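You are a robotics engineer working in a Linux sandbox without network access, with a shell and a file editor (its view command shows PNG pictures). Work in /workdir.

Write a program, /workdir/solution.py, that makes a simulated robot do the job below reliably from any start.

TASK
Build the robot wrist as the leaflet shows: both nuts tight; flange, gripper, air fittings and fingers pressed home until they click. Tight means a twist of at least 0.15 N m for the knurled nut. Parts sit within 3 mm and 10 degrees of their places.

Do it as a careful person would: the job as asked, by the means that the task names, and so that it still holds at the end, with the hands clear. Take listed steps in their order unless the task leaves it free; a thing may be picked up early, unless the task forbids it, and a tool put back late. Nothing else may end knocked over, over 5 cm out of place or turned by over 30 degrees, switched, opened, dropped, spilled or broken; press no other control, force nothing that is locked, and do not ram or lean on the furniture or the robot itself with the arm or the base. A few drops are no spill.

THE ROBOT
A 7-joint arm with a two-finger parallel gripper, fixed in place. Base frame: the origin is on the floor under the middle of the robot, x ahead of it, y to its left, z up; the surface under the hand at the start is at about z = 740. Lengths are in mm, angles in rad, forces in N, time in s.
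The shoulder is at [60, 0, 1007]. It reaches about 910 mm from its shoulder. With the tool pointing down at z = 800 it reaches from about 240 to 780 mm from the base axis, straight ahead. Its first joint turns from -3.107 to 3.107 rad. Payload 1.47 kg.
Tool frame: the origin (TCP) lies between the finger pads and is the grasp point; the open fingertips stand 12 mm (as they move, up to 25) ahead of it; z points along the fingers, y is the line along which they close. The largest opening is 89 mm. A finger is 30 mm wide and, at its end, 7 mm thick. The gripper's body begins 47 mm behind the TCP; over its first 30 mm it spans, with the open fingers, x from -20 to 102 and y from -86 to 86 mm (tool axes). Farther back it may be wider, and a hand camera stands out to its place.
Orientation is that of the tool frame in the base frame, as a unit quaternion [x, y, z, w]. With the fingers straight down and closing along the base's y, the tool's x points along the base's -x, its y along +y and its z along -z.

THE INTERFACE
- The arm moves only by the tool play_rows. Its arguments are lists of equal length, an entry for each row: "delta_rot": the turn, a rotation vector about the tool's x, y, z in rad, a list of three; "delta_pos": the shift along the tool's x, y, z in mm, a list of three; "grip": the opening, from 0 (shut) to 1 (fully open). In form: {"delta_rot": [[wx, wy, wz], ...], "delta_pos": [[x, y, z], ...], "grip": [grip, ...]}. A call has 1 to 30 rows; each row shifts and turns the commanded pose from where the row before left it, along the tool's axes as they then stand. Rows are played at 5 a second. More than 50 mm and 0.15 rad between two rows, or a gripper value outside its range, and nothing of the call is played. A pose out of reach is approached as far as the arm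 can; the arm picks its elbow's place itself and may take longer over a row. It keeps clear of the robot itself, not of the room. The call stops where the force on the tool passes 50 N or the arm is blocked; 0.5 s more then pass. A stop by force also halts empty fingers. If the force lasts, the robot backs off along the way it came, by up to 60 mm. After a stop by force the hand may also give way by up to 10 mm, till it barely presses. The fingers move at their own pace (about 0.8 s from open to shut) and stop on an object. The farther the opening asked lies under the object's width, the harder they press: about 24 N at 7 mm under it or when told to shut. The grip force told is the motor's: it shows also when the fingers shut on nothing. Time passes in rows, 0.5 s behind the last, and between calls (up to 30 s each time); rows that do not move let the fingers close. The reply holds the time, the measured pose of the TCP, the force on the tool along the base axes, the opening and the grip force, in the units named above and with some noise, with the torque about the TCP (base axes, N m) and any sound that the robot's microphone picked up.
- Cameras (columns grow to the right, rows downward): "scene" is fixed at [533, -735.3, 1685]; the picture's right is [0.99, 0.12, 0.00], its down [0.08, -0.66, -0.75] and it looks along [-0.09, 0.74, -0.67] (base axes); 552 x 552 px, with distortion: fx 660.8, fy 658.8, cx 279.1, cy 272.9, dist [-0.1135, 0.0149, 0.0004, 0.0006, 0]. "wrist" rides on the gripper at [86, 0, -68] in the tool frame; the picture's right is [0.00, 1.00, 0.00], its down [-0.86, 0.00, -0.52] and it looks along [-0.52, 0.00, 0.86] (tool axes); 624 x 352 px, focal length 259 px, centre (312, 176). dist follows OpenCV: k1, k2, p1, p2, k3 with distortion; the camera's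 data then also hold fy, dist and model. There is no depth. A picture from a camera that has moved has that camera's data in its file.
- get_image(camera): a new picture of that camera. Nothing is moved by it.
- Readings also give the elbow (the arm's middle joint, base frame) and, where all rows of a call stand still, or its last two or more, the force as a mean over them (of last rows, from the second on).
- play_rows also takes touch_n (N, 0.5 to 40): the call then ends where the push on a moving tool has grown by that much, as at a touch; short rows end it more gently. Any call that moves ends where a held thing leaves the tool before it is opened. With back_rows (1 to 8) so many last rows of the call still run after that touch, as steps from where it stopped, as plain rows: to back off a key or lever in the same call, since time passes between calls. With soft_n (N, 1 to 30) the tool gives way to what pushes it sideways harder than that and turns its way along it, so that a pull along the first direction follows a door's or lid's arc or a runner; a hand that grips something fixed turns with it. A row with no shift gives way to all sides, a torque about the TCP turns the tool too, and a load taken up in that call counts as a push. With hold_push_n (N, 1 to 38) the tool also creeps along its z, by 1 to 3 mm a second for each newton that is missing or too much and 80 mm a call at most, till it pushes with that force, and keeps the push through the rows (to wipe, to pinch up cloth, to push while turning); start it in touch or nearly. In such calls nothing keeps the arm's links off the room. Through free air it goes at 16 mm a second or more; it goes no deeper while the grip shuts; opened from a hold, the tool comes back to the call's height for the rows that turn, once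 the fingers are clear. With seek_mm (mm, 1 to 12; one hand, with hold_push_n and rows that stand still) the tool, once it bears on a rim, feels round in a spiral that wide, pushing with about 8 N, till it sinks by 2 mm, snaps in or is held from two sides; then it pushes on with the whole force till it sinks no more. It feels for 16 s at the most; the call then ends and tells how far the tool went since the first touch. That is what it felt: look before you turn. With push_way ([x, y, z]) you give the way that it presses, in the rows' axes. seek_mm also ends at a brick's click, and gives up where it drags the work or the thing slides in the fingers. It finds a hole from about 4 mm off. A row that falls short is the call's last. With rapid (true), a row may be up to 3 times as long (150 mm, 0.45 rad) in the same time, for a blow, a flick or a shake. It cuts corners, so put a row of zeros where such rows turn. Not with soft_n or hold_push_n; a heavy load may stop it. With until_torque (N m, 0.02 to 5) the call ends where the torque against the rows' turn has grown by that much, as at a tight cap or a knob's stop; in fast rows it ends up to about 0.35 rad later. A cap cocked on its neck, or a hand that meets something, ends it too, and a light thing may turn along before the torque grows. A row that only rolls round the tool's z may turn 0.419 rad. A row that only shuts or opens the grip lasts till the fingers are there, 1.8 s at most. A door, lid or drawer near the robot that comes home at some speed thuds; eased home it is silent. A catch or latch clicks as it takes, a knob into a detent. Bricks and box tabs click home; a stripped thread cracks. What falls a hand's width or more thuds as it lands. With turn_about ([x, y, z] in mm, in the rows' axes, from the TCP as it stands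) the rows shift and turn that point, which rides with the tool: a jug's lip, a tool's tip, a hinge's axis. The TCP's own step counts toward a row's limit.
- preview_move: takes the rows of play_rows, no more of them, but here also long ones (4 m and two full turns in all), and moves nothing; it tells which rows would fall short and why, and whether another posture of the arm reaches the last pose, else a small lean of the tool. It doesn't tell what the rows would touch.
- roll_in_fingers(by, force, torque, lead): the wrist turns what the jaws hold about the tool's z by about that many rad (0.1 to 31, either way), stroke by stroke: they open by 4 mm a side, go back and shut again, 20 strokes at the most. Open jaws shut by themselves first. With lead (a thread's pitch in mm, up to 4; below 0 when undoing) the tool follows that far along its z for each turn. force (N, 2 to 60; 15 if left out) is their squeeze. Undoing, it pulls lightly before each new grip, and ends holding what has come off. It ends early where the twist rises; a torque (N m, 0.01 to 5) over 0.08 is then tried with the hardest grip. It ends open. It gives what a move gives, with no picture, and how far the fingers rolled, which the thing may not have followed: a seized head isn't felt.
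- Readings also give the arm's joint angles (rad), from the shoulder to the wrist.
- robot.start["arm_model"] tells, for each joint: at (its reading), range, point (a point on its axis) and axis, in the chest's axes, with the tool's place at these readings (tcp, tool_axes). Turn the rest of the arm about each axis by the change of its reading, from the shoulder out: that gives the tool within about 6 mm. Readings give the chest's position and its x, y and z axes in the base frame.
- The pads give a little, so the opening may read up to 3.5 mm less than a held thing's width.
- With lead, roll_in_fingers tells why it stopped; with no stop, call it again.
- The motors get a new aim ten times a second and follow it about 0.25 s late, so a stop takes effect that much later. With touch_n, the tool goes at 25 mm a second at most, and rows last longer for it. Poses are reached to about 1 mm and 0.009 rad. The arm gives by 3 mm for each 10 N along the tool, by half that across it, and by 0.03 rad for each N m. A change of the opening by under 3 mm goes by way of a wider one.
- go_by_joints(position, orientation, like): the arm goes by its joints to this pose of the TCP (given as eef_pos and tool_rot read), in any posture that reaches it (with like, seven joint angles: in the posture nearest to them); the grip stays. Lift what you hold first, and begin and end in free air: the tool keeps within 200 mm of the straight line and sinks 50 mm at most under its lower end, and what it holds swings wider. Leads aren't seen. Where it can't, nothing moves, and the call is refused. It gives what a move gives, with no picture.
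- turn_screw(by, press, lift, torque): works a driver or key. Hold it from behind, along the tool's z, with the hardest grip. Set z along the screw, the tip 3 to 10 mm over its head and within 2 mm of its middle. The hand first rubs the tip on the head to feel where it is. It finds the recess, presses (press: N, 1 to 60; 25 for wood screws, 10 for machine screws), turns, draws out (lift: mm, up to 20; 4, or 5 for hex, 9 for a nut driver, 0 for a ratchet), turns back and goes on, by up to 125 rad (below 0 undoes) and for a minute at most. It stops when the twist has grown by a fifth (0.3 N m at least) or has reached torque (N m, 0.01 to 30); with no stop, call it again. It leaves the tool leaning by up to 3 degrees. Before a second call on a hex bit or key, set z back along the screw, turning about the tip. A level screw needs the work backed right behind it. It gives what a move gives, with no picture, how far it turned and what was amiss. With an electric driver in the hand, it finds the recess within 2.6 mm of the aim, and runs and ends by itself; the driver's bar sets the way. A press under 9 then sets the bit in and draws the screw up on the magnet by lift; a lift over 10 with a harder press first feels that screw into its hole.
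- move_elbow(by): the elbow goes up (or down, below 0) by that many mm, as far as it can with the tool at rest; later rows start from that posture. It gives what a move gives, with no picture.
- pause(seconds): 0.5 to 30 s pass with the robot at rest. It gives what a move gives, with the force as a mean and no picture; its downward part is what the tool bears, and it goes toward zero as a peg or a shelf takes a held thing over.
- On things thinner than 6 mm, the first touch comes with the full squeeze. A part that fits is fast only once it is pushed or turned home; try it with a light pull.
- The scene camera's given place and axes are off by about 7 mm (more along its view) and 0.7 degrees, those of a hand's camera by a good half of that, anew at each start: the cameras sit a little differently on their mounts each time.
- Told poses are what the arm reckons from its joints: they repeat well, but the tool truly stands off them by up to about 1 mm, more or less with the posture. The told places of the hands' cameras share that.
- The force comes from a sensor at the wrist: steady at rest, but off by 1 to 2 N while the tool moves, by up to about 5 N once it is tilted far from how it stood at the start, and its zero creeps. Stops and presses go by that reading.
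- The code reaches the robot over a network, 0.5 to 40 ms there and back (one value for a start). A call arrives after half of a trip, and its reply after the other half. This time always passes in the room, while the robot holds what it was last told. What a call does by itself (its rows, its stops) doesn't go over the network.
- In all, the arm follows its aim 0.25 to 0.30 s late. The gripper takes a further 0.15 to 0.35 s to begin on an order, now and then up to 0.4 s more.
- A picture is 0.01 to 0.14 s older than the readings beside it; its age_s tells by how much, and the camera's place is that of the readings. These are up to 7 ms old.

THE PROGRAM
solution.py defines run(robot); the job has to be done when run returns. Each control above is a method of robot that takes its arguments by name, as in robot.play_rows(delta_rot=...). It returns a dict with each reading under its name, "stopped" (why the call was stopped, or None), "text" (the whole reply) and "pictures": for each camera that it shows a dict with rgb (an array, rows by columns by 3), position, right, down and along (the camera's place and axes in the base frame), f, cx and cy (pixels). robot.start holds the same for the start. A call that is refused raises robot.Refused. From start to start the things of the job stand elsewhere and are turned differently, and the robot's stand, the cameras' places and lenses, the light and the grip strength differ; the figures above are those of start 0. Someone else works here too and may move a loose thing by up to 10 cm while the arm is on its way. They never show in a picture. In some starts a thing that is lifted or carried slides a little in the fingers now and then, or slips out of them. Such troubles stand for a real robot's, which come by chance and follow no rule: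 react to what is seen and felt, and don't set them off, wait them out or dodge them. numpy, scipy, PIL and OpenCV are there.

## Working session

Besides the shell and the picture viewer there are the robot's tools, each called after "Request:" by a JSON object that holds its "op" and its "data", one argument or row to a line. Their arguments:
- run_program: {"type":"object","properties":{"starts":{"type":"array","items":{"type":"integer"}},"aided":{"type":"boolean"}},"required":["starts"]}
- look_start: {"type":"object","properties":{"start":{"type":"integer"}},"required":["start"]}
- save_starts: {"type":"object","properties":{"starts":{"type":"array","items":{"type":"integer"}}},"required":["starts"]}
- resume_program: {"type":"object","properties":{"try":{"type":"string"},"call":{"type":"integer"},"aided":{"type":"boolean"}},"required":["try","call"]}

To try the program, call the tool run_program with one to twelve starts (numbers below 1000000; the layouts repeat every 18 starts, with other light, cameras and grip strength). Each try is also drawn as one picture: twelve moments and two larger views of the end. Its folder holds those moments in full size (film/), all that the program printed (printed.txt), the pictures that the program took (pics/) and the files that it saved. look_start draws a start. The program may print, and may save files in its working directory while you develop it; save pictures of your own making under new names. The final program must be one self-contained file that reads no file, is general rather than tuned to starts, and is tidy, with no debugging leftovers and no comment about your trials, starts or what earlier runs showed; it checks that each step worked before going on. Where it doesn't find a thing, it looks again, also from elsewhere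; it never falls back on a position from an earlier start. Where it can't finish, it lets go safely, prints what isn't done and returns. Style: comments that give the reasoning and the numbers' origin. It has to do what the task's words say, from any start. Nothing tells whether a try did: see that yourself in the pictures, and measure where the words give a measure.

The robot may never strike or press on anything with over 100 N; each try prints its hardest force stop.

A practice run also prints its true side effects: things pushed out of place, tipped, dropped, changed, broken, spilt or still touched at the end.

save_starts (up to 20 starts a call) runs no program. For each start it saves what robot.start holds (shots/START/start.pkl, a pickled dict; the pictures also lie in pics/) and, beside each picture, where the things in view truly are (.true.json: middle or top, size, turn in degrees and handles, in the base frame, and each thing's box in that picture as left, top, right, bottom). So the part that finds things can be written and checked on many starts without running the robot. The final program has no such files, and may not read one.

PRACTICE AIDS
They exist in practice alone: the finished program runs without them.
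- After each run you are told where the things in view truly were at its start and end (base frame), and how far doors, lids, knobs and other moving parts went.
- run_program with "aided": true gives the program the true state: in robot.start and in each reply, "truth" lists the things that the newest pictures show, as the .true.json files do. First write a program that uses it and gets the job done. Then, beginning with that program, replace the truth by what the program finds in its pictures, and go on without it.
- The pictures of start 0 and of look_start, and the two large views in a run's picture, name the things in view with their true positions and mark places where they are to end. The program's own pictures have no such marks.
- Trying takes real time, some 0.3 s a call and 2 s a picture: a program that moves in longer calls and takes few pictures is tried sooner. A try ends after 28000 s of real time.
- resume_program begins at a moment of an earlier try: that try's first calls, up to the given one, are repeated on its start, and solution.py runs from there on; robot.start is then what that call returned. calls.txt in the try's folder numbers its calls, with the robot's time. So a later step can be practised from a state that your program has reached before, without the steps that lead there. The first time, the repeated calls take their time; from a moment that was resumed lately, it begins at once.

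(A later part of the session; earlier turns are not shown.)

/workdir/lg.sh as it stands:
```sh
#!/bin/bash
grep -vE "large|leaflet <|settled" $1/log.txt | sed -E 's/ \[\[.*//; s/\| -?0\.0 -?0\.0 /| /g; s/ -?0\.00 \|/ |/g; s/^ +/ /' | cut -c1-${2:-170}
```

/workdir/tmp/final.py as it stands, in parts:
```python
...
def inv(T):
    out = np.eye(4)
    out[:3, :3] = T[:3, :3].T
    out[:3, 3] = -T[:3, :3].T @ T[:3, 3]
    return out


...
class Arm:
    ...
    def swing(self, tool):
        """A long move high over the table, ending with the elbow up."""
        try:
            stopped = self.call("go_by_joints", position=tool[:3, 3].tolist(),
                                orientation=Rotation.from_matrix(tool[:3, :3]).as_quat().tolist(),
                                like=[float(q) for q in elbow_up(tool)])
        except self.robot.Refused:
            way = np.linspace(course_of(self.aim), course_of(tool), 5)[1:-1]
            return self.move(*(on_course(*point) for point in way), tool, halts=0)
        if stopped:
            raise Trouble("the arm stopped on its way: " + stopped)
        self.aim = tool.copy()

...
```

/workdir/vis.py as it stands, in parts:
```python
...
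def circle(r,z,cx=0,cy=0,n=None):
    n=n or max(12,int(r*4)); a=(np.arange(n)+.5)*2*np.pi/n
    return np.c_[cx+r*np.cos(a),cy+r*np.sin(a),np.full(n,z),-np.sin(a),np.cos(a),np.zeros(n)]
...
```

Request:
{"op": "run_program", "data": {
  "starts": [32,33,34,35,36,37,38,39,40,41,42,45],
  "aided": true
}}

```text
start 32: the program ran to its end; ended at 1920 s after 808 calls; force stops 0; side effects: none; picture: runs/027_start32/film.png
truly, at the start (base frame, mm): wrist frame middle [455.0, -142.0, 796.0], turned -95.0 degrees; stepper motor middle [293.0, 379.0, 765.0], turned 150.0 degrees; driver board middle [516.0, 190.0, 765.0], turned -95.0 degrees; long spacer middle [352.0, 292.0, 759.0], turned -168.0 degrees; short spacer middle [295.0, -115.0, 752.0], turned -32.0 degrees; long spacer middle [266.0, 131.0, 759.0], turned 159.0 degrees; short spacer middle [509.0, 357.0, 752.0], turned 42.0 degrees; motor plate middle [509.0, -329.0, 755.0], turned -81.0 degrees; bearing plate middle [589.0, -317.0, 756.0], turned -81.0 degrees; shaft coupling middle [511.0, 47.0, 752.0], turned 110.0 degrees; output shaft middle [583.0, 186.0, 759.0], turned -122.0 degrees; ball bearing middle [515.0, 127.0, 763.0], turned -95.0 degrees; knurled nut middle [425.0, -328.0, 747.0], turned 85.0 degrees; tool flange middle [607.0, -39.0, 749.0], turned -105.0 degrees; gripper body middle [344.0, 199.0, 755.0], turned 103.0 degrees; gripper finger middle [407.0, -16.0, 761.0], turned -59.0 degrees
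truly, at the end (base frame, mm): wrist frame middle [455.0, -141.0, 796.0], turned -95.0 degrees; stepper motor middle [458.0, -142.0, 785.0], turned -95.0 degrees; driver board middle [414.0, -138.0, 781.0], turned -95.0 degrees; motor plate middle [455.0, -142.0, 801.0], turned -95.0 degrees; bearing plate middle [455.0, -141.0, 832.0], turned -95.0 degrees; knurled nut middle [459.0, -96.0, 842.0], turned 169.0 degrees; gripper body middle [455.0, -141.0, 867.0], turned -96.0 degrees; air fitting middle [469.0, -143.0, 886.0], turned 59.0 degrees; gripper finger middle [457.0, -122.0, 895.0], turned 83.0 degrees; air fitting middle [441.0, -140.0, 886.0], turned -2.0 degrees; wrist parts holder middle [489.0, 196.0, 752.0], turned -103.0 degrees; plate rest middle [549.0, -323.0, 746.0], turned -81.0 degrees; wrist leaflet middle [769.0, -129.0, 873.0], turned -93.0 degrees
driver board: the arm stopped on its way: stopped in row 21: the held thing left the tool; the commanded pose is now the measured one
driver board: the arm stopped on its way: stopped in row 8: the held thing left the tool; the commanded pose is now the measured one
driver board: it has slipped out of the fingers

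start 33: the program ran to its end; ended at 1233 s after 480 calls; force stops 0; side effects: none; picture: runs/027_start33/film.png
truly, at the start (base frame, mm): wrist frame middle [529.0, 304.0, 796.0], turned 101.0 degrees; stepper motor middle [370.0, 597.0, 765.0], turned 92.0 degrees; driver board middle [345.0, 520.0, 765.0], turned -45.0 degrees; long spacer middle [225.0, 318.0, 759.0], turned -141.0 degrees; short spacer middle [399.0, 380.0, 752.0], turned -137.0 degrees; long spacer middle [361.0, 350.0, 759.0], turned 108.0 degrees; short spacer middle [395.0, 160.0, 752.0], turned 79.0 degrees; motor plate middle [570.0, 51.0, 755.0], turned -42.0 degrees; bearing plate middle [624.0, 111.0, 756.0], turned -42.0 degrees; shaft coupling middle [617.0, -53.0, 752.0], turned 31.0 degrees; output shaft middle [238.0, 263.0, 759.0], turned 174.0 degrees; ball bearing middle [391.0, 479.0, 763.0], turned -45.0 degrees; knurled nut middle [477.0, 126.0, 747.0], turned -81.0 degrees; knurled nut middle [433.0, 179.0, 747.0], turned 145.0 degrees; tool flange middle [385.0, 80.0, 749.0], turned 176.0 degrees; gripper body middle [294.0, 382.0, 755.0], turned 144.0 degrees
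truly, at the end (base frame, mm): wrist frame middle [528.0, 303.0, 796.0], turned 102.0 degrees; stepper motor middle [525.0, 302.0, 785.0], turned 102.0 degrees; motor plate middle [529.0, 303.0, 801.0], turned 102.0 degrees; bearing plate middle [528.0, 303.0, 832.0], turned 102.0 degrees; knurled nut middle [519.0, 348.0, 842.0], turned -75.0 degrees; knurled nut middle [538.0, 258.0, 842.0], turned 159.0 degrees; gripper body middle [528.0, 303.0, 867.0], turned 102.0 degrees; gripper finger middle [532.0, 284.0, 895.0], turned 101.0 degrees; plate rest middle [597.0, 81.0, 746.0], turned -42.0 degrees; wrist leaflet middle [691.0, 475.0, 873.0], turned -47.0 degrees; wrist parts holder middle [325.0, 500.0, 752.0], turned -44.0 degrees
ball bearing: the wrist frame is not where it was
tool flange: it doesn't stand where it stood

start 34: the program ran to its end; ended at 1148 s after 416 calls; force stops 0; side effects: none; picture: runs/027_start34/film.png
truly, at the start (base frame, mm): wrist frame middle [655.0, 380.0, 796.0], turned -58.0 degrees; stepper motor middle [260.0, 605.0, 765.0], turned -55.0 degrees; driver board middle [462.0, 488.0, 765.0], turned -41.0 degrees; long spacer middle [455.0, 603.0, 759.0], turned -50.0 degrees; short spacer middle [342.0, 424.0, 752.0], turned -148.0 degrees; long spacer middle [452.0, 293.0, 759.0], turned 48.0 degrees; short spacer middle [530.0, 199.0, 752.0], turned -164.0 degrees; motor plate middle [721.0, 170.0, 755.0], turned -27.0 degrees; bearing plate middle [757.0, 241.0, 756.0], turned -27.0 degrees; shaft coupling middle [497.0, 315.0, 752.0], turned -95.0 degrees; output shaft middle [239.0, 530.0, 759.0], turned 4.0 degrees; ball bearing middle [511.0, 450.0, 763.0], turned -41.0 degrees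; knurled nut middle [700.0, 19.0, 747.0], turned -68.0 degrees; knurled nut middle [885.0, 60.0, 747.0], turned 81.0 degrees; tool flange middle [560.0, 270.0, 749.0], turned -77.0 degrees; gripper body middle [232.0, 453.0, 755.0], turned 141.0 degrees
truly, at the end (base frame, mm): wrist frame middle [654.0, 379.0, 796.0], turned -58.0 degrees; driver board middle [619.0, 357.0, 781.0], turned -58.0 degrees; long spacer middle [678.0, 340.0, 779.0], turned -25.0 degrees; motor plate middle [654.0, 379.0, 801.0], turned 122.0 degrees; bearing plate middle [655.0, 379.0, 832.0], turned 122.0 degrees; knurled nut middle [630.0, 418.0, 842.0], turned -50.0 degrees; knurled nut middle [678.0, 340.0, 842.0], turned 94.0 degrees; gripper body middle [654.0, 379.0, 867.0], turned 122.0 degrees; gripper finger middle [644.0, 396.0, 895.0], turned 122.0 degrees; air fitting middle [643.0, 372.0, 886.0], turned -49.0 degrees; gripper finger middle [665.0, 363.0, 895.0], turned 122.0 degrees; air fitting middle [666.0, 387.0, 886.0], turned 78.0 degrees; wrist parts holder middle [444.0, 467.0, 752.0], turned -41.0 degrees; plate rest middle [739.0, 206.0, 746.0], turned -27.0 degrees; wrist leaflet middle [797.0, 614.0, 873.0], turned -39.0 degrees

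start 35: the program ran to its end; ended at 1166 s after 423 calls; force stops 0; side effects: none; picture: runs/027_start35/film.png
truly, at the start (base frame, mm): wrist frame middle [342.0, 233.0, 796.0], turned -66.0 degrees; stepper motor middle [194.0, 318.0, 765.0], turned 120.0 degrees; driver board middle [309.0, 542.0, 765.0], turned -47.0 degrees; long spacer middle [413.0, 557.0, 759.0], turned 0.0 degrees; short spacer middle [163.0, 422.0, 752.0], turned -168.0 degrees; long spacer middle [372.0, 414.0, 759.0], turned 125.0 degrees; short spacer middle [160.0, 361.0, 752.0], turned 31.0 degrees; motor plate middle [638.0, 192.0, 755.0], turned -83.0 degrees; bearing plate middle [717.0, 201.0, 756.0], turned -83.0 degrees; shaft coupling middle [506.0, 164.0, 752.0], turned -155.0 degrees; output shaft middle [85.0, 370.0, 759.0], turned -76.0 degrees; ball bearing middle [354.0, 499.0, 763.0], turned -47.0 degrees; knurled nut middle [496.0, 65.0, 747.0], turned 92.0 degrees; knurled nut middle [606.0, 16.0, 747.0], turned -131.0 degrees; tool flange middle [435.0, 89.0, 749.0], turned -109.0 degrees; gripper body middle [29.0, 496.0, 755.0], turned -141.0 degrees
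truly, at the end (base frame, mm): wrist frame middle [342.0, 233.0, 796.0], turned -66.0 degrees; stepper motor middle [345.0, 235.0, 785.0], turned -66.0 degrees; driver board middle [304.0, 217.0, 781.0], turned -66.0 degrees; motor plate middle [342.0, 233.0, 801.0], turned -66.0 degrees; bearing plate middle [342.0, 234.0, 832.0], turned -66.0 degrees; knurled nut middle [361.0, 191.0, 842.0], turned 96.0 degrees; knurled nut middle [323.0, 275.0, 842.0], turned -96.0 degrees; gripper body middle [342.0, 234.0, 867.0], turned -66.0 degrees; gripper finger middle [350.0, 216.0, 895.0], turned 113.0 degrees; air fitting middle [355.0, 240.0, 886.0], turned 46.0 degrees; gripper finger middle [335.0, 251.0, 895.0], turned -66.0 degrees; air fitting middle [329.0, 228.0, 886.0], turned 140.0 degrees

start 36: the program ran to its end; ended at 1145 s after 414 calls; force stops 0; side effects: none; picture: runs/027_start36/film.png
truly, at the start (base frame, mm): wrist frame middle [440.0, 162.0, 796.0], turned 145.0 degrees; stepper motor middle [506.0, 291.0, 765.0], turned 115.0 degrees; driver board middle [326.0, 527.0, 765.0], turned -45.0 degrees; long spacer middle [475.0, 464.0, 759.0], turned -118.0 degrees; short spacer middle [214.0, 483.0, 752.0], turned -89.0 degrees; long spacer middle [181.0, 633.0, 759.0], turned -113.0 degrees; short spacer middle [605.0, 362.0, 752.0], turned -126.0 degrees; motor plate middle [639.0, 109.0, 755.0], turned -44.0 degrees; bearing plate middle [695.0, 167.0, 756.0], turned -44.0 degrees; shaft coupling middle [617.0, 321.0, 752.0], turned -38.0 degrees; output shaft middle [390.0, 629.0, 759.0], turned -24.0 degrees; ball bearing middle [373.0, 486.0, 763.0], turned -45.0 degrees; knurled nut middle [575.0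, 23.0, 747.0], turned -81.0 degrees; knurled nut middle [586.0, -85.0, 747.0], turned 57.0 degrees; tool flange middle [583.0, 236.0, 749.0], turned 39.0 degrees; gripper body middle [123.0, 347.0, 755.0], turned 160.0 degrees
truly, at the end (base frame, mm): wrist frame middle [440.0, 162.0, 796.0], turned 145.0 degrees; stepper motor middle [438.0, 159.0, 785.0], turned 145.0 degrees; driver board middle [463.0, 195.0, 781.0], turned 145.0 degrees; short spacer middle [402.0, 188.0, 816.0], turned -94.0 degrees; long spacer middle [403.0, 188.0, 779.0], turned 136.0 degrees; motor plate middle [440.0, 161.0, 801.0], turned -35.0 degrees; bearing plate middle [440.0, 162.0, 832.0], turned -35.0 degrees; knurled nut middle [402.0, 188.0, 842.0], turned -71.0 degrees; gripper body middle [440.0, 162.0, 867.0], turned -35.0 degrees; gripper finger middle [425.0, 173.0, 895.0], turned 145.0 degrees; air fitting middle [448.0, 174.0, 886.0], turned -13.0 degrees; gripper finger middle [456.0, 151.0, 895.0], turned 146.0 degrees; air fitting middle [432.0, 151.0, 886.0], turned -12.0 degrees; plate rest middle [667.0, 138.0, 746.0], turned -44.0 degrees; wrist parts holder middle [306.0, 508.0, 752.0], turned -48.0 degrees

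start 37: the program ran to its end; ended at 1112 s after 411 calls; force stops 0; side effects: none; picture: runs/027_start37/film.png
truly, at the start (base frame, mm): wrist frame middle [479.0, 206.0, 796.0], turned -24.0 degrees; stepper motor middle [158.0, 526.0, 765.0], turned -141.0 degrees; driver board middle [371.0, 465.0, 765.0], turned -47.0 degrees; long spacer middle [332.0, 257.0, 759.0], turned 153.0 degrees; short spacer middle [124.0, 465.0, 752.0], turned -93.0 degrees; long spacer middle [195.0, 333.0, 759.0], turned 177.0 degrees; short spacer middle [247.0, 272.0, 752.0], turned -60.0 degrees; motor plate middle [655.0, 79.0, 755.0], turned -36.0 degrees; bearing plate middle [702.0, 144.0, 756.0], turned -36.0 degrees; shaft coupling middle [301.0, 195.0, 752.0], turned 121.0 degrees; output shaft middle [200.0, 408.0, 759.0], turned 24.0 degrees; ball bearing middle [416.0, 423.0, 763.0], turned -47.0 degrees; knurled nut middle [736.0, 32.0, 747.0], turned -48.0 degrees; knurled nut middle [490.0, -11.0, 747.0], turned 34.0 degrees; tool flange middle [736.0, -176.0, 749.0], turned 34.0 degrees; gripper body middle [500.0, 567.0, 755.0], turned -109.0 degrees
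truly, at the end (base frame, mm): wrist frame middle [478.0, 206.0, 796.0], turned -23.0 degrees; stepper motor middle [480.0, 209.0, 785.0], turned -24.0 degrees; driver board middle [461.0, 168.0, 781.0], turned -23.0 degrees; long spacer middle [436.0, 224.0, 779.0], turned 100.0 degrees; short spacer middle [436.0, 224.0, 816.0], turned -146.0 degrees; motor plate middle [478.0, 206.0, 801.0], turned -24.0 degrees; bearing plate middle [479.0, 205.0, 832.0], turned -23.0 degrees; knurled nut middle [436.0, 224.0, 842.0], turned -43.0 degrees; tool flange middle [479.0, 206.0, 851.0], turned -23.0 degrees; gripper body middle [479.0, 206.0, 867.0], turned 157.0 degrees; gripper finger middle [496.0, 199.0, 895.0], turned 157.0 degrees; air fitting middle [473.0, 193.0, 886.0], turned -66.0 degrees; gripper finger middle [461.0, 213.0, 895.0], turned -23.0 degrees; air fitting middle [484.0, 219.0, 886.0], turned 117.0 degrees; wrist parts holder middle [352.0, 446.0, 752.0], turned -43.0 degrees; plate rest middle [678.0, 111.0, 746.0], turned -36.0 degrees

start 38: the program ran to its end; ended at 1471 s after 575 calls; force stops 0; side effects: none; picture: runs/027_start38/film.png
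truly, at the start (base frame, mm): wrist frame middle [506.0, 338.0, 796.0], turned 39.0 degrees; stepper motor middle [240.0, 227.0, 766.0], turned 163.0 degrees; driver board middle [407.0, 514.0, 765.0], turned -56.0 degrees; long spacer middle [156.0, 323.0, 759.0], turned -30.0 degrees; short spacer middle [292.0, 388.0, 752.0], turned -84.0 degrees; long spacer middle [189.0, 288.0, 759.0], turned -163.0 degrees; short spacer middle [244.0, 447.0, 752.0], turned 56.0 degrees; motor plate middle [637.0, 59.0, 755.0], turned -46.0 degrees; bearing plate middle [694.0, 115.0, 756.0], turned -46.0 degrees; shaft coupling middle [405.0, 265.0, 752.0], turned 156.0 degrees; output shaft middle [108.0, 424.0, 759.0], turned 151.0 degrees; ball bearing middle [445.0, 464.0, 763.0], turned -56.0 degrees; knurled nut middle [513.0, 168.0, 747.0], turned 18.0 degrees; knurled nut middle [828.0, 148.0, 747.0], turned -160.0 degrees; tool flange middle [402.0, 181.0, 749.0], turned -126.0 degrees; gripper body middle [161.0, 465.0, 755.0], turned 130.0 degrees
truly, at the end (base frame, mm): wrist frame middle [504.0, 336.0, 796.0], turned 39.0 degrees; stepper motor middle [501.0, 339.0, 785.0], turned 39.0 degrees; long spacer middle [468.0, 306.0, 779.0], turned 161.0 degrees; motor plate middle [504.0, 336.0, 801.0], turned 40.0 degrees; bearing plate middle [504.0, 336.0, 832.0], turned 39.0 degrees; knurled nut middle [539.0, 365.0, 842.0], turned 32.0 degrees; knurled nut middle [468.0, 306.0, 842.0], turned -157.0 degrees; gripper body middle [504.0, 336.0, 867.0], turned -141.0 degrees; gripper finger middle [489.0, 324.0, 895.0], turned 37.0 degrees; air fitting middle [513.0, 325.0, 886.0], turned -148.0 degrees; gripper finger middle [519.0, 348.0, 895.0], turned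 -143.0 degrees; air fitting middle [495.0, 347.0, 886.0], turned -75.0 degrees; wrist parts holder middle [384.0, 498.0, 752.0], turned -56.0 degrees; plate rest middle [666.0, 87.0, 746.0], turned -46.0 degrees
stepper motor: it doesn't stand where it stood
gripper body: the arm stopped on its way: it fell short
gripper body: the arm stopped on its way: it fell short
gripper body: the arm stopped on its way: it fell short
gripper body: the arm stopped on its way: it fell short

start 39: the program ran to its end; ended at 1302 s after 476 calls; force stops 0; side effects: none; picture: runs/027_start39/film.png
truly, at the start (base frame, mm): wrist frame middle [655.0, 222.0, 796.0], turned -122.0 degrees; stepper motor middle [193.0, 472.0, 765.0], turned -112.0 degrees; driver board middle [473.0, 432.0, 765.0], turned -55.0 degrees; long spacer middle [548.0, 618.0, 759.0], turned 5.0 degrees; short spacer middle [445.0, 184.0, 752.0], turned -153.0 degrees; long spacer middle [293.0, 359.0, 759.0], turned -121.0 degrees; short spacer middle [318.0, 517.0, 752.0], turned 60.0 degrees; motor plate middle [737.0, 59.0, 755.0], turned -65.0 degrees; bearing plate middle [810.0, 93.0, 756.0], turned -65.0 degrees; shaft coupling middle [418.0, 211.0, 752.0], turned -146.0 degrees; output shaft middle [616.0, 417.0, 759.0], turned 108.0 degrees; ball bearing middle [512.0, 383.0, 763.0], turned -55.0 degrees; knurled nut middle [839.0, -43.0, 747.0], turned 161.0 degrees; knurled nut middle [732.0, -48.0, 747.0], turned -161.0 degrees; tool flange middle [627.0, -37.0, 749.0], turned 18.0 degrees; gripper body middle [448.0, 254.0, 755.0], turned -42.0 degrees
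truly, at the end (base frame, mm): wrist frame middle [655.0, 222.0, 796.0], turned -122.0 degrees; stepper motor middle [658.0, 220.0, 785.0], turned -122.0 degrees; driver board middle [620.0, 244.0, 781.0], turned -122.0 degrees; long spacer middle [679.0, 261.0, 779.0], turned 3.0 degrees; short spacer middle [679.0, 261.0, 816.0], turned 160.0 degrees; long spacer middle [630.0, 183.0, 779.0], turned -120.0 degrees; short spacer middle [630.0, 183.0, 816.0], turned 12.0 degrees; motor plate middle [655.0, 222.0, 801.0], turned 57.0 degrees; bearing plate middle [655.0, 222.0, 832.0], turned 57.0 degrees; shaft coupling middle [655.0, 222.0, 812.0], turned -123.0 degrees; knurled nut middle [630.0, 183.0, 842.0], turned 171.0 degrees; knurled nut middle [679.0, 261.0, 842.0], turned -152.0 degrees; tool flange middle [655.0, 222.0, 851.0], turned 57.0 degrees; gripper body middle [655.0, 222.0, 867.0], turned 56.0 degrees; gripper finger middle [666.0, 238.0, 895.0], turned 57.0 degrees; air fitting middle [667.0, 215.0, 886.0], turned -101.0 degrees
stepper motor: it doesn't stand where it stood

start 40: the program ran to its end; ended at 1345 s after 547 calls; force stops 0; side effects: none; picture: runs/027_start40/film.png
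truly, at the start (base frame, mm): wrist frame middle [472.0, 436.0, 796.0], turned -29.0 degrees; stepper motor middle [157.0, 575.0, 765.0], turned 114.0 degrees; driver board middle [315.0, 622.0, 765.0], turned -39.0 degrees; long spacer middle [263.0, 313.0, 759.0], turned 168.0 degrees; short spacer middle [366.0, 278.0, 752.0], turned -83.0 degrees; long spacer middle [418.0, 628.0, 759.0], turned 113.0 degrees; short spacer middle [189.0, 701.0, 752.0], turned 154.0 degrees; motor plate middle [565.0, 224.0, 755.0], turned -50.0 degrees; bearing plate middle [627.0, 274.0, 756.0], turned -50.0 degrees; shaft coupling middle [478.0, 168.0, 752.0], turned -135.0 degrees; output shaft middle [84.0, 753.0, 759.0], turned 151.0 degrees; ball bearing middle [365.0, 586.0, 763.0], turned -39.0 degrees; knurled nut middle [433.0, 287.0, 747.0], turned 165.0 degrees; knurled nut middle [696.0, 63.0, 747.0], turned -82.0 degrees; tool flange middle [550.0, 112.0, 749.0], turned 85.0 degrees; gripper body middle [297.0, 377.0, 755.0], turned -124.0 degrees
truly, at the end (base frame, mm): wrist frame middle [472.0, 436.0, 796.0], turned -29.0 degrees; stepper motor middle [474.0, 439.0, 785.0], turned -29.0 degrees; driver board middle [452.0, 400.0, 781.0], turned -29.0 degrees; motor plate middle [472.0, 436.0, 801.0], turned -28.0 degrees; bearing plate middle [472.0, 436.0, 832.0], turned -29.0 degrees; knurled nut middle [431.0, 458.0, 842.0], turned 161.0 degrees; knurled nut middle [512.0, 414.0, 842.0], turned -66.0 degrees; gripper body middle [473.0, 436.0, 867.0], turned 151.0 degrees; gripper finger middle [456.0, 446.0, 895.0], turned 150.0 degrees; air fitting middle [466.0, 424.0, 886.0], turned -53.0 degrees; gripper finger middle [489.0, 427.0, 895.0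], turned -30.0 degrees; air fitting middle [480.0, 449.0, 886.0], turned -117.0 degrees; wrist parts holder middle [297.0, 600.0, 752.0], turned -40.0 degrees; plate rest middle [596.0, 249.0, 746.0], turned -50.0 degrees; wrist leaflet middle [721.0, 565.0, 873.0], turned -57.0 degrees
shaft coupling: the arm stopped on its way: stopped in row 10: the held thing left the tool; the commanded pose is now the measured one
air fitting: the fingers shut to 0.0 mm

start 41: the program ran to its end; ended at 1716 s after 951 calls; force stops 0; side effects: none; picture: runs/027_start41/film.png
truly, at the start (base frame, mm): wrist frame middle [360.0, 236.0, 796.0], turned 0.0 degrees; stepper motor middle [186.0, 302.0, 765.0], turned 149.0 degrees; driver board middle [315.0, 535.0, 765.0], turned -46.0 degrees; long spacer middle [194.0, 400.0, 759.0], turned 146.0 degrees; short spacer middle [220.0, 653.0, 752.0], turned 17.0 degrees; long spacer middle [175.0, 484.0, 759.0], turned 31.0 degrees; short spacer middle [270.0, 339.0, 752.0], turned -74.0 degrees; motor plate middle [657.0, 141.0, 755.0], turned -45.0 degrees; bearing plate middle [714.0, 197.0, 756.0], turned -45.0 degrees; shaft coupling middle [498.0, 412.0, 752.0], turned -142.0 degrees; output shaft middle [409.0, 612.0, 759.0], turned 120.0 degrees; ball bearing middle [361.0, 493.0, 763.0], turned -46.0 degrees; knurled nut middle [771.0, 75.0, 747.0], turned -125.0 degrees; knurled nut middle [510.0, 37.0, 747.0], turned 60.0 degrees; tool flange middle [439.0, 118.0, 749.0], turned -43.0 degrees; gripper body middle [88.0, 423.0, 755.0], turned 126.0 degrees
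truly, at the end (base frame, mm): wrist frame middle [360.0, 237.0, 796.0], turned 0.0 degrees; stepper motor middle [360.0, 240.0, 786.0], turned 0.0 degrees; driver board middle [360.0, 195.0, 781.0], turned 0.0 degrees; long spacer middle [314.0, 237.0, 779.0], turned 88.0 degrees; short spacer middle [405.0, 237.0, 816.0], turned -29.0 degrees; long spacer middle [406.0, 236.0, 779.0], turned -27.0 degrees; short spacer middle [97.0, 308.0, 749.0], turned -18.0 degrees; motor plate middle [360.0, 236.0, 801.0], turned 0.0 degrees; bearing plate middle [714.0, 197.0, 756.0], turned -45.0 degrees; shaft coupling middle [360.0, 237.0, 812.0], turned -177.0 degrees; output shaft middle [360.0, 237.0, 832.0], turned -173.0 degrees; ball bearing middle [360.0, 493.0, 763.0], turned -45.0 degrees; knurled nut middle [771.0, 75.0, 747.0], turned -125.0 degrees; knurled nut middle [510.0, 37.0, 747.0], turned 60.0 degrees; tool flange middle [439.0, 118.0, 749.0], turned -43.0 degrees; gripper body middle [88.0, 423.0, 755.0], turned 126.0 degrees
motor plate: the arm stopped on its way: stopped in row 9: the held thing left the tool; the commanded pose is now the measured one
short spacer: the arm stopped on its way: stopped in row 10: the held thing left the tool; the commanded pose is now the measured one
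short spacer: it is not in sight
short spacer: it is not in sight
short spacer: it is not in sight
short spacer: it is not in sight
short spacer: it is not in sight
short spacer: it is not in sight
short spacer: it is not in sight

start 42: the program ran to its end; ended at 1174 s after 423 calls; force stops 0; side effects: none; picture: runs/027_start42/film.png
truly, at the start (base frame, mm): wrist frame middle [521.0, 388.0, 796.0], turned -44.0 degrees; stepper motor middle [415.0, 505.0, 765.0], turned 89.0 degrees; driver board middle [288.0, 677.0, 765.0], turned -43.0 degrees; long spacer middle [322.0, 275.0, 759.0], turned -54.0 degrees; short spacer middle [408.0, 626.0, 752.0], turned 40.0 degrees; long spacer middle [341.0, 447.0, 759.0], turned 139.0 degrees; short spacer middle [250.0, 410.0, 752.0], turned -146.0 degrees; motor plate middle [616.0, 212.0, 755.0], turned -32.0 degrees; bearing plate middle [659.0, 280.0, 756.0], turned -32.0 degrees; shaft coupling middle [351.0, 564.0, 752.0], turned 125.0 degrees; output shaft middle [543.0, 521.0, 759.0], turned 144.0 degrees; ball bearing middle [336.0, 637.0, 763.0], turned -43.0 degrees; knurled nut middle [449.0, 289.0, 747.0], turned -33.0 degrees; knurled nut middle [697.0, 152.0, 747.0], turned -71.0 degrees; tool flange middle [384.0, 263.0, 749.0], turned 130.0 degrees; gripper body middle [180.0, 533.0, 755.0], turned -128.0 degrees
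truly, at the end (base frame, mm): wrist frame middle [521.0, 387.0, 796.0], turned -44.0 degrees; stepper motor middle [523.0, 390.0, 785.0], turned -44.0 degrees; driver board middle [493.0, 358.0, 781.0], turned -44.0 degrees; long spacer middle [488.0, 419.0, 779.0], turned 50.0 degrees; motor plate middle [521.0, 387.0, 801.0], turned -44.0 degrees; bearing plate middle [521.0, 388.0, 832.0], turned -44.0 degrees; knurled nut middle [488.0, 419.0, 842.0], turned -60.0 degrees; gripper body middle [521.0, 388.0, 867.0], turned 136.0 degrees; gripper finger middle [507.0, 401.0, 895.0], turned 136.0 degrees; air fitting middle [511.0, 378.0, 886.0], turned -4.0 degrees; gripper finger middle [535.0, 375.0, 895.0], turned 136.0 degrees; air fitting middle [531.0, 398.0, 886.0], turned -179.0 degrees; wrist leaflet middle [660.0, 604.0, 873.0], turned -43.0 degrees; plate rest middle [638.0, 246.0, 746.0], turned -32.0 degrees; wrist parts holder middle [269.0, 656.0, 752.0], turned -44.0 degrees

start 45: the program ran to its end; ended at 1207 s after 455 calls; force stops 0; side effects: none; picture: runs/027_start45/film.png
truly, at the start (base frame, mm): wrist frame middle [492.0, 225.0, 796.0], turned -46.0 degrees; stepper motor middle [303.0, 239.0, 765.0], turned -176.0 degrees; driver board middle [344.0, 490.0, 765.0], turned -57.0 degrees; long spacer middle [421.0, 145.0, 759.0], turned -118.0 degrees; short spacer middle [105.0, 553.0, 752.0], turned -154.0 degrees; long spacer middle [396.0, 641.0, 759.0], turned -138.0 degrees; short spacer middle [347.0, 311.0, 752.0], turned -20.0 degrees; motor plate middle [603.0, 40.0, 755.0], turned -49.0 degrees; bearing plate middle [663.0, 93.0, 756.0], turned -49.0 degrees; shaft coupling middle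 [278.0, 376.0, 752.0], turned 35.0 degrees; output shaft middle [433.0, 497.0, 759.0], turned -110.0 degrees; ball bearing middle [381.0, 440.0, 763.0], turned -57.0 degrees; knurled nut middle [452.0, 107.0, 747.0], turned 6.0 degrees; knurled nut middle [805.0, 83.0, 747.0], turned -20.0 degrees; tool flange middle [666.0, 247.0, 749.0], turned -26.0 degrees; gripper body middle [146.0, 461.0, 755.0], turned 33.0 degrees
truly, at the end (base frame, mm): wrist frame middle [491.0, 223.0, 796.0], turned -47.0 degrees; stepper motor middle [493.0, 225.0, 785.0], turned -48.0 degrees; driver board middle [461.0, 195.0, 781.0], turned -47.0 degrees; motor plate middle [491.0, 223.0, 801.0], turned -47.0 degrees; bearing plate middle [491.0, 223.0, 832.0], turned -48.0 degrees; knurled nut middle [459.0, 257.0, 842.0], turned 17.0 degrees; knurled nut middle [522.0, 189.0, 842.0], turned 7.0 degrees; gripper body middle [491.0, 223.0, 867.0], turned -48.0 degrees; gripper finger middle [479.0, 237.0, 895.0], turned -49.0 degrees; air fitting middle [502.0, 232.0, 886.0], turned -120.0 degrees; gripper finger middle [504.0, 208.0, 895.0], turned -48.0 degrees; air fitting middle [481.0, 213.0, 886.0], turned 96.0 degrees; wrist parts holder middle [321.0, 474.0, 752.0], turned -57.0 degrees; plate rest middle [633.0, 67.0, 746.0], turned -49.0 degrees; wrist leaflet middle [687.0, 488.0, 873.0], turned -41.0 degrees
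tool flange: it doesn't stand where it stood
```

```bash
cd /workdir; for d in runs/027_*; do echo $d $(grep -E "END|FAILED" $d/log.txt); done; ./lg.sh runs/027_start41 200 | sed -n '/STEP 8 /,$p' | head -40 | grep -v route; echo; ./lg.sh runs/027_start38 200 | sed -n '/STEP 14 /,/STEP 15/p'
```

```text
runs/027_start32 END latched 6 t 1915.80
runs/027_start33 END latched 6 t 1228.90
runs/027_start34 END latched 6 t 1143.60
runs/027_start35 END latched 6 t 1161.40
runs/027_start36 END latched 6 t 1140.30
runs/027_start37 END latched 6 t 1107.60
runs/027_start38 END latched 6 t 1466.40
runs/027_start39 END latched 6 t 1297.80
runs/027_start40 END latched 6 t 1340.50
runs/027_start41 FAILED Traceback (most recent call last):
runs/027_start42 END latched 6 t 1169.60
runs/027_start45 END latched 6 t 1203.00
STEP 8 short spacer call 250 t 510.60
 seen <0.75 -1.01 | 0.0> 1.00
 grip: lean 0.00 -0.00 roll -30.00 gape 16.00 room 20.75
 gripped 17.90 21.70 [ 0.11 -0.12  0.25] <0.30 0.22 -0.45 | -0.2 0.0 -0.2>
 landing 0.17
 [stopped 258] stopped in row 10: the held thing left the tool; the commanded pose is now the measured one
TROUBLE short spacer the arm stopped on its way: stopped in row 10: the held thing left the tool; the commanded pose is now the measured one <223.30 249.50 829.10 | 149.3 100.4 0.7> 525.50
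STOCK missing ['short spacer'] strays [] moved [] least 1.00 cpu 72
 searched short spacer <101.85 303.20 740.00 | -60.0> off 132.79 ['s1 z0 14/0.01', 's0 z0 0/0.00'] cpu 80
 true short spacer [-6.58 -1.8   9.  ] z 9.00 yaw -18.00 tilt 91
 searched short spacer <253.27 123.34 740.00 | 0.0> off 155.41 ['s0 z0 0/0.00', 's1 z0 0/0.00'] cpu 88
 true short spacer [151.73 113.66  76.  ] z 76.00 yaw -29.00 tilt 0
 searched short spacer <362.31 494.90 750.00 | 120.0> off 70.75 ['s1 z10 1/0.00', 's0 z10 -0/0.00'] cpu 92
 searched short spacer <689.33 141.20 740.00 | 105.0> off 42.53 ['s1 z0 64/0.03', 's0 z0 39/0.02'] cpu 96
TROUBLE short spacer it is not in sight <677.20 181.90 898.10 | -44.6 -174.3 -0.2> 695.60
STOCK missing ['short spacer'] strays [] moved [] least 1.00 cpu 112
 searched short spacer <101.85 303.20 740.00 | 105.0> off 132.79 ['s1 z0 16/0.01', 's0 z0 0/0.00'] cpu 120
 true short spacer [5.89 3.44 9.  ] z 9.00 yaw -18.00 tilt 91
 searched short spacer <253.34 123.25 740.00 | 180.0> off 155.41 ['s1 z0 0/0.00', 's0 z0 0/0.00'] cpu 128
 true short spacer [-151.66 -113.75   76.  ] z 76.00 yaw -29.00 tilt 0
 searched short spacer <362.51 494.65 750.00 | 150.0> off 70.75 ['s1 z10 2/0.00', 's0 z10 -0/-0.00'] cpu 132
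 searched short spacer <689.33 141.20 740.00 | 105.0> off 42.53 ['s1 z0 38/0.02', 's0 z0 21/0.01'] cpu 136
TROUBLE short spacer it is not in sight <677.00 181.80 897.70 | 92.1 -154.5 0.2> 871.00
STOCK missing ['short spacer'] strays [] moved [] least 1.00 cpu 152
 searched short spacer <101.85 303.20 740.00 | 105.0> off 132.79 ['s1 z0 17/0.01', 's0 z0 0/0.00'] cpu 159
 true short spacer [5.89 3.44 9.  ] z 9.00 yaw -18.00 tilt 91
 searched short spacer <253.16 123.13 740.00 | -45.0> off 155.41 ['s1 z0 0/0.00', 's0 z0 0/0.00'] cpu 166
 true short spacer [ 26.85 187.89  76.  ] z 76.00 yaw -29.00 tilt 0
 searched short spacer <360.98 493.17 750.00 | 150.0> off 69.74 ['s1 z10 1/0.00', 's0 z10 0/0.00'] cpu 169
 searched short spacer <687.78 139.65 740.00 | 105.0> off 43.63 ['s1 z0 59/0.03', 's0 z0 37/0.02'] cpu 172
TROUBLE short spacer it is not in sight <677.40 181.60 897.90 | -92.0 154.7 0.0> 1043.40
STOCK missing ['short spacer'] strays [] moved [] least 0.94 cpu 182
 searched short spacer <101.85 303.20 740.00 | 105.0> off 132.79 ['s1 z0 21/0.01', 's0 z0 0/0.00'] cpu 187
 true short spacer [5.89 3.44 9.  ] z 9.00 yaw -18.00 tilt 91
 searched short spacer <245.44 118.64 740.00 | -105.0> off 164.12 ['s1 z0 0/0.00', 's0 z0 0/0.00'] cpu 194
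 true short spacer [-155.62  123.49   76.  ] z 76.00 yaw -29.00 tilt 0
 searched short spacer <361.08 493.21 750.00 | 75.0> off 69.74 ['s1 z10 0/0.00', 's0 z10 -0/0.00'] cpu 198
 searched short spacer <655.23 193.90 740.00 | -75.0> off 25.21 ['s1 z0 41/0.02', 's0 z0 25/0.02'] cpu 201

STEP 14 gripper body call 380 t 1101.00
 seen <-0.23 0.17 | 0.4> 0.98
 grip: lean 0.00 -0.00 roll -52.32 gape 16.00 room 50.00
 route 4 [70 70]
 gripped 45.90 24.50 [-0.15  0.04 -0.15] <0.31 -0.23 -0.25 | 0.1 -0.0 0.1>
 landing -2.49
 route 21 [ 50  50  50  50  50 113 168]
 frame <-0.26 -0.14 | -0.0> 1.00
TROUBLE gripper body the arm stopped on its way: it fell short <507.00 337.30 908.90 | -169.2 -60.6 -1.3> 1124.20
 route 10 [169 163 112  49]
TROUBLE gripper body the arm stopped on its way: it fell short <552.10 188.00 782.90 | 176.9 32.6 -1.3> 1128.50
 route 2 [50]
TROUBLE gripper body the arm stopped on its way: it fell short <555.70 187.40 783.00 | 176.9 32.6 -0.2> 1130.90
 route 2 [50]
TROUBLE gripper body the arm stopped on its way: it fell short <554.30 189.00 782.90 | 177.0 32.8 0.4> 1133.30
 route 2 [50]
 touch [ 0.29 -0.24 13.3 ] [-0.1 -0.1  0. ]
STOCK missing [] strays [] moved [('gripper body', 1, array([535., 179.]))] least 0.70 cpu 86
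 route 6 [94 96]
 route 8 [138  94  94]
 examined gripper body <534.85 181.01 740.00 | -157.9> off 1.80 ['s1 z0 38147/0.67', 's2 z0 32635/0.58', 's0 z0 32476/0.60'] cpu 92
 true gripper body [ 0.79 -0.31 28.  ] z 28.00 yaw 21.00 tilt 90
 grip: lean 0.00 -0.00 roll -1.24 gape 16.00 room 29.98
 route 5 [97 97]
 ground [-0.15  0.19 -4.15] [-0.1 -0.2 -0.2]
 gripped 45.90 25.50 [-0.24 -0.73  2.22] <0.51 0.22 1.45 | -0.2 0.2 -0.0>
 route 3 [44]
 touch [0.05 0.12 0.2 ] [-0.5 -0.3  0.2]
 route 6 [94 95]
 route 8 [145  94  94]
 examined gripper body <555.52 189.02 740.00 | 18.9> off 0.85 ['s1 z0 37924/0.62', 's2 z0 32471/0.58', 's0 z0 32322/0.59'] cpu 99
 true gripper body [-0.5   0.15 28.  ] z 28.00 yaw 21.00 tilt 90
 grip: lean 0.00 -0.00 roll 1.93 gape 16.00 room 31.55
 route 5 [97 97]
 ground [ 0.08  0.18 -4.35] [-0.3 -0.1  0.5]
 gripped 45.90 26.00 [-0.53 -0.86  3.51] <0.93 -0.29 1.25 | -0.1 0.1 0.1>
 route 33 [44 44 44 44 44 44 44 44 44 44 44]
 touch [0.08 0.63 0.2 ] [-0.5 -0.4  0. ]
 route 6 [94 95]
 route 8 [138  94  94]
 examined gripper body <584.73 201.55 740.00 | -142.1> off 2.16 ['s1 z0 38291/0.65', 's2 z0 32637/0.57', 's0 z0 32428/0.60'] cpu 106
 true gripper body [ 0.3 -0.8 28. ] z 28.00 yaw -141.00 tilt 90
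 grip: lean 60.00 -0.00 roll -17.50 gape 16.00 room 12.26
 route 13 [ 97 100 102 101  99]
 ground [-0.04  0.82 -2.36] [-0.4  0.3  2.5]
 gripped 45.90 25.20 [-0.33 -0.26  0.01] <-0.68 -0.26 1.16 | -0.0 0.1 -0.2>
 route 19 [45 53 58 61 62 59 54]
 touch [ 1.07  1.13 -0.02] [-0.2 -0.3  0.1]
 route 6 [68 95]
 route 8 [145  69  68]
 examined gripper body <556.72 189.62 740.00 | 20.9> off 1.80 ['s0 z0 36712/0.67', 's1 z0 29745/0.48', 's2 z0 28988/0.50'] cpu 110
 true gripper body [-0.18  1.54 15.  ] z 15.00 yaw -159.00 tilt 0
 seen <-0.11 0.63 | 0.3> 0.95
 grip: lean 0.00 -0.00 roll -0.16 gape 16.00 room 33.33
 route 4 [70 70]
 gripped 45.90 25.90 [-0.43 -0.23 -0.02] <-0.06 -0.38 -0.15 | 0.1 0.1 -0.1>
 landing -2.57
 route 10 [ 49 107 161 168]
 frame <-0.07 -0.02 | -0.1> 1.00
 [heard 504] snap
 touch [-0.22  0.51  0.1 ] [-0.2  0.3 -1.3]
 frame <-0.23 -0.12 | 0.0> 1.00
 fitted <0.92 -0.29 | -0.4> 0.82 latched 2
 truth
STEP 15 air fitting call 508 t 1345.30
```

```bash
cd /workdir && ./lg.sh runs/027_start32 200 | sed -n '/STEP 1 /,/STEP 2 /p' | grep -v route
```

```text
STEP 1 driver board call 73 t 140.10
 seen <0.45 0.24 | -3.8> 0.75
 grip: lean 0.00 -0.00 roll -58.64 gape 16.00 room 24.30
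 gripped 1.50 24.30 [ 0.21 -0.02  1.64] <0.39 0.03 -0.95 | -0.1>
 landing -105.87
 [stopped 81] stopped in row 21: the held thing left the tool; the commanded pose is now the measured one
TROUBLE driver board the arm stopped on its way: stopped in row 21: the held thing left the tool; the commanded pose is now the measured one <310.60 -31.60 830.60 | -128.5 -125.9 0.2> 159.50
STOCK missing [] strays [] moved [('driver board', 2, array([289.,  49.]))] least 0.81 cpu 52
 examined driver board <288.24 47.45 740.00 | 6.3> off 1.34 ['s2 z0 14035/0.68', 's1 z0 12451/0.50', 's0 z0 6821/0.36'] cpu 56
 true driver board [ 0.71 -0.53  4.  ] z 4.00 yaw -83.00 tilt 90
 contacts []
 grip: lean 0.00 -0.00 roll 5.48 gape 16.00 room 6.32
 ground [ 0.06  0.25 -3.38] [-0.7 -0.3  2.5]
 gripped 35.90 28.10 [-0.34 -0.15  2.55] <0.40 -0.31 1.38 | -0.0>
 touch [-0.55  0.02  0.2 ] [ 0.3 -0.1  0.6]
 examined driver board <293.42 372.23 740.00 | -140.9> off 1.20 ['s2 z0 14531/0.68', 's1 z0 13188/0.56', 's0 z0 6987/0.36'] cpu 59
 true driver board [1.1  0.69 4.  ] z 4.00 yaw 130.00 tilt 90
 contacts []
 grip: lean 60.00 -0.00 roll 19.60 gape 16.00 room 32.47
 ground [-0.34  0.73 -1.88] [1.4 0.2 0.2]
 gripped 35.90 28.20 [ 1.13 -0.03 -0.86] <-0.49 -0.64 0.52 | -0.1 -0.1 -0.2>
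 touch [ 0.56  0.49 -0.48] [1.1 0.2 1.2]
 contacts
 grip: lean 0.00 -0.00 roll -59.15 gape 16.00 room 24.35
 gripped 1.50 23.70 [0.36 0.08 0.56] <0.05 0.07 -0.05 | 0.2 -0.1 0.0>
 [stopped 162] stopped in row 8: the held thing left the tool; the commanded pose is now the measured one
TROUBLE driver board the arm stopped on its way: stopped in row 8: the held thing left the tool; the commanded pose is now the measured one <525.10 172.50 828.20 | -143.2 -100.3 -11.4> 313.60
STOCK missing ['driver board'] strays [] moved [] least 0.94 cpu 76
 searched driver board <492.00 206.05 750.00 | 155.5> off 47.13 ['s2 z10 5826/0.81', 's1 z10 5280/0.76', 's0 z10 2359/0.53'] cpu 81
 true driver board [-0.85  1.86  5.  ] z 15.00 yaw 65.00 tilt 90
 examined driver board <492.60 205.45 750.00 | -25.0> off 0.85 ['s2 z10 14592/0.75', 's1 z10 12823/0.58', 's0 z10 7503/0.43'] cpu 88
 true driver board [ 0.07 -1.57  5.  ] z 15.00 yaw 65.00 tilt 90
 contacts []
 grip: lean 0.00 -0.00 roll 50.45 gape 16.00 room 25.40
 ground [ 0.5   0.45 -2.48] [-0.1  0.   3. ]
 gripped 35.50 27.40 [0.58 0.36 1.84] <0.66 -0.25 0.48 | 0.1 -0.0 0.1>
 touch [ 0.32  0.13 -0.9 ] [ 0.3 -0.8  2.7]
 examined driver board <449.41 444.37 740.00 | -131.5> off 0.85 ['s2 z0 14537/0.69', 's1 z0 13080/0.56', 's0 z0 7090/0.39'] cpu 91
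 true driver board [0.63 1.35 4.  ] z 4.00 yaw 138.00 tilt 90
 contacts []
 grip: lean 60.00 -0.00 roll 0.26 gape 16.00 room 17.23
 ground [-0.06  0.21 -1.98] [ 1.2 -0.5  0.5]
 gripped 35.90 27.80 [ 1.45 -0.28 -0.09] <-0.42 0.03 0.44 | 0.2 -0.1 -0.1>
 touch [1.49 0.8  7.02] [ 1.  -0.2  1.2]
 touch [-0.34  0.63  6.85] [ 2.2 -0.7  0.7]
 touch [-0.22  0.04  0.05] [ 1.1 -0.1  1.3]
 contacts
 grip: lean 0.00 -0.00 roll -54.45 gape 16.00 room 24.35
 gripped 1.50 24.10 [ 0.5  -0.04  0.21] <-0.28 0.20 0.15 | -0.2 0.0 -0.0>
 touch [0.95 0.34 5.41] [ 0.  -0.4  0.4]
 examined driver board <610.19 155.68 740.00 | 6.3> off 35.64 ['s2 z0 11464/0.52', 's1 z0 9813/0.55', 's0 z0 6478/0.31'] cpu 95
 true driver board [-6.34 -0.99  4.  ] z 4.00 yaw 100.00 tilt 90
 contacts []
 grip: lean 0.00 -0.00 roll -80.46 gape 16.00 room 10.18
 ground [ 0.11  0.62 -3.82] [0.  0.1 1.3]
 gripped 41.40 28.10 [ 0.09 -0.09  2.69] <0.77 0.50 1.32 | -0.1 0.1 0.2>
 touch [0.35 0.85 0.  ] [-0.1 -0.1  0.8]
 examined driver board <675.41 212.22 740.00 | 0.0> off 3.00 ['s2 z0 14698/0.63', 's1 z0 13119/0.47', 's0 z0 7329/0.38'] cpu 99
 true driver board [ 0.59 -1.22  4.  ] z 4.00 yaw -89.00 tilt 90
 contacts []
 grip: lean 60.00 -0.00 roll 19.58 gape 16.00 room 4.31
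 ground [-0.32  0.78 -2.08] [-1.2  0.   2.8]
 gripped 35.90 28.40 [ 0.27 -0.46  0.07] <-0.95 -0.88 0.52 | 0.0>
 touch [0.07 0.51 7.19] [ 0.6 -0.1  1.4]
 touch [0.67 0.7  7.19] [ 1.5 -0.4  0.8]
 touch [0.2  0.91 7.62] [ 1.  -0.3  1.6]
 touch [0.86 0.5  7.39] [ 1.3 -0.6  0.9]
 touch [0.81 0.62 7.52] [ 1.2 -0.4  1.5]
 touch [1.25 1.2  7.59] [ 0.9 -0.7  1.2]
 touch [1.3  0.81 7.49] [ 1.4 -1.   1.4]
 touch [1.64 0.6  7.69] [ 0.9 -0.1  1.5]
 touch [1.8  0.81 7.69] [ 0.9 -0.5  1.3]
 touch [1.94 0.79 7.59] [ 0.9 -0.3  1.3]
 touch [1.61 0.12 7.69] [ 1.  -0.4  1.4]
 touch [-0.04 -0.39  0.73] [ 0.9 -0.7  1.5]
 examined driver board <588.73 119.04 740.00 | -165.9> off 18.05 ['s2 z0 14733/0.69', 's1 z0 13196/0.51', 's0 z0 7900/0.40'] cpu 103
 true driver board [-0.    1.08  4.  ] z 4.00 yaw -77.00 tilt 90
 contacts []
 grip: lean 0.00 -0.00 roll -1.40 gape 16.00 room 13.50
 ground [ 0.67  0.16 -3.48] [ 0.2 -0.4  1.6]
 gripped 35.90 27.90 [-0.29  0.57  1.86] <0.61 -0.11 1.48 | 0.1 0.1 -0.2>
 touch [0.76 0.04 0.2 ] [0.6 0.1 1.1]
 examined driver board <586.90 63.14 740.00 | -156.5> off 0.85 ['s2 z0 14668/0.68', 's1 z0 13131/0.54', 's0 z0 7136/0.41'] cpu 107
 true driver board [0.36 1.09 4.  ] z 4.00 yaw -66.00 tilt 90
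 contacts []
 grip: lean 60.00 -0.00 roll -17.25 gape 11.00 room 4.77
 ground [-0.37 -0.05 -1.58] [ 1.2 -0.4  0. ]
 gripped 35.90 28.10 [ 0.83 -0.35 -0.73] <-0.81 -0.14 -0.05 | 0.0>
 touch [-0.3   0.48  6.36] [ 0.5 -0.4  1. ]
 touch [0.4  0.28 6.46] [ 1.  -0.7  1.1]
 touch [0.43 0.09 7.2 ] [ 0.3 -0.7  1.1]
 touch [0.79 0.08 6.96] [ 1.  -0.5  1.3]
 touch [0.72 0.39 7.26] [ 1.3 -0.2  1.1]
 touch [1.28 0.56 6.76] [ 0.7 -0.7  1.2]
 touch [0.82 0.2  7.26] [ 1.  -0.2  1. ]
 touch [1.27 0.47 7.06] [ 0.9 -0.5  1.2]
 touch [1.06 0.1  7.2 ] [ 1.1 -0.5  0.9]
 touch [2.07 0.07 6.96] [ 1.5 -0.4  0.9]
 touch [ 1.53 -0.19  7.06] [ 0.8 -0.3  1.4]
 touch [ 0.39 -0.63  0.03] [ 1.2 -0.3  1.5]
 examined driver board <586.93 119.64 740.00 | 12.5> off 19.65 ['s2 z0 14703/0.69', 's1 z0 13279/0.53', 's0 z0 7900/0.41'] cpu 110
 true driver board [ 0.68 -1.84  4.  ] z 4.00 yaw -78.00 tilt 90
 contacts []
 grip: lean 0.00 -0.00 roll 0.27 gape 16.00 room 13.50
 ground [ 0.37 -0.34 -3.28] [ 0.1 -0.2  1.4]
 gripped 35.90 27.30 [-0.25  0.46  2.1 ] <0.38 0.44 1.18 | 0.1 0.0 0.0>
 touch [ 0.25 -0.89 15.8 ] [0.6 0.  0. ]
TROUBLE driver board it has slipped out of the fingers <586.30 61.50 780.70 | 38.6 -175.6 -0.0> 787.80
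STOCK missing [] strays [] moved [('driver board', 2, array([583.,  70.]))] least 0.80 cpu 129
 examined driver board <583.33 70.18 740.00 | 25.0> off 0.60 ['s2 z0 14597/0.67', 's1 z0 13153/0.54', 's0 z0 7150/0.39'] cpu 133
 true driver board [-0.8  -0.93  4.  ] z 4.00 yaw 115.00 tilt 90
 contacts []
 grip: lean 0.00 -0.00 roll -17.41 gape 16.00 room 29.69
 ground [-0.53  1.02 -3.38] [0.5 0.2 1.4]
 gripped 35.90 28.00 [ 0.14 -0.37  1.26] <0.11 -0.30 1.28 | 0.2>
 touch [-0.22  0.7  -0.1 ] [ 0.1 -0.3  0.1]
 examined driver board <586.30 63.74 740.00 | -156.5> off 1.20 ['s2 z0 14597/0.68', 's1 z0 13215/0.54', 's0 z0 7091/0.41'] cpu 136
 true driver board [0.57 0.56 4.  ] z 4.00 yaw -66.00 tilt 90
 contacts []
 grip: lean 60.00 -0.00 roll -17.17 gape 16.00 room 4.15
 ground [ 0.13  0.65 -2.18] [0.7 0.6 2.8]
 gripped 35.90 28.30 [ 0.36  0.11 -0.62] <-1.30 -0.48 -0.10 | 0.0 0.1 0.0>
 touch [ 0.35  0.3  -0.68] [ 1.2 -0.8  1. ]
 contacts
 seen <-3.88 0.60 | -2.2> 0.74
 grip: lean 0.00 -0.00 roll -53.76 gape 16.00 room 24.30
 gripped 1.50 23.90 [-0.07  0.    1.6 ] <0.43 0.13 -1.15 | 0.0 0.2 -0.2>
 landing -105.89
 frame <-0.38 -0.24 | -0.2> 0.99
 touch [0.15 0.33 0.4 ] [ 0.2 -0.3  0.5]
 frame <0.17 -0.16 | 0.1> 0.99
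 fitted <-4.06 -3.03 | 3.5> 0.72 latched 0
 pressed [ 0.55 -0.01 -0.01] 0
 truth
STEP 2 long spacer call 493 t 975.40
```

```bash
cd /workdir && ls runs/027_start41/chart*.png | head -3; python3 - <<'EOF'
import cv2,glob,json,numpy as np,pickle
d='/workdir/runs/027_start41/'
st=pickle.load(open(d+'state08.pkl','rb')); T=st['job']['table'][1]; print(T)
print(np.linalg.inv(T['front'])@[97,308,740,1])
ims=[]
for f in sorted(glob.glob(d+'pics/*_wrist.json')):
    n=int(f.split('/')[-1][:3])
    if 258<n<312:
        j=json.load(open(f)); p=np.array([97,308,749.])-j['position']; z=p@j['along']
        u,v=j['cx']+j['f']*(p@j['right'])/z, j['cy']+j['f']*(p@j['down'])/z
        if z>0 and 0<u<624 and 0<v<352:
            im=cv2.imread(f[:-4]+'png'); cv2.circle(im,(int(u),int(v)),22,(255,0,255)); cv2.putText(im,str(n),(5,20),0,.7,(0,0,255)); ims.append(im)
print(len(ims))
ims=(ims+[ims[0]*0]*6)[:6]
c=cv2.imread(d+'chart3.png'); a=np.vstack([np.hstack(ims[i:i+2]) for i in (0,2,4)])
c=cv2.resize(c,(c.shape[1]*a.shape[0]//c.shape[0],a.shape[0]))
cv2.imwrite('/workdir/tmp/a.png',np.hstack([a,c]))
EOF
grep -A3 contacts runs/027_start32/log.txt | grep -E "\[+ ?-?[0-9]" | grep -v "route\|grip\|ground" | head -20; sed -n 384,398p runs/027_start38/calls.txt
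```

```text
runs/027_start41/chart1.png
runs/027_start41/chart2.png
runs/027_start41/chart3.png
{'front': array([[ 7.07792523e-01, -7.06420374e-01,  0.00000000e+00,
         2.73417391e+02],
       [ 7.06420374e-01,  7.07792523e-01,  0.00000000e+00,
         1.19749524e+02],
       [ 0.00000000e+00,  0.00000000e+00,  1.00000000e+00,
         7.40000000e+02],
       [ 0.00000000e+00,  0.00000000e+00,  0.00000000e+00,
         1.00000000e+00]]), 'depth': 703.4451904296875, 'length': 1218.6898193359375}
[  8.11706138 257.86711814   0.           1.        ]
5
   contacts [[ 0.62 -0.18]]
   contacts [[ 0.51 -0.15]]
   contacts [[-0.15 -0.14]]
384 1107.3 s get_image
385 1109.6 s play_rows
386 1112.3 s play_rows
387 1114.2 s play_rows
388 1120.1 s play_rows
389 1121.0 s play_rows
390 1121.1 s get_image
391 1123.3 s play_rows
392 1124.2 s play_rows
393 1127.5 s play_rows
394 1128.5 s play_rows
395 1129.9 s play_rows
396 1130.9 s play_rows
397 1132.3 s play_rows
398 1133.3 s play_rows
```

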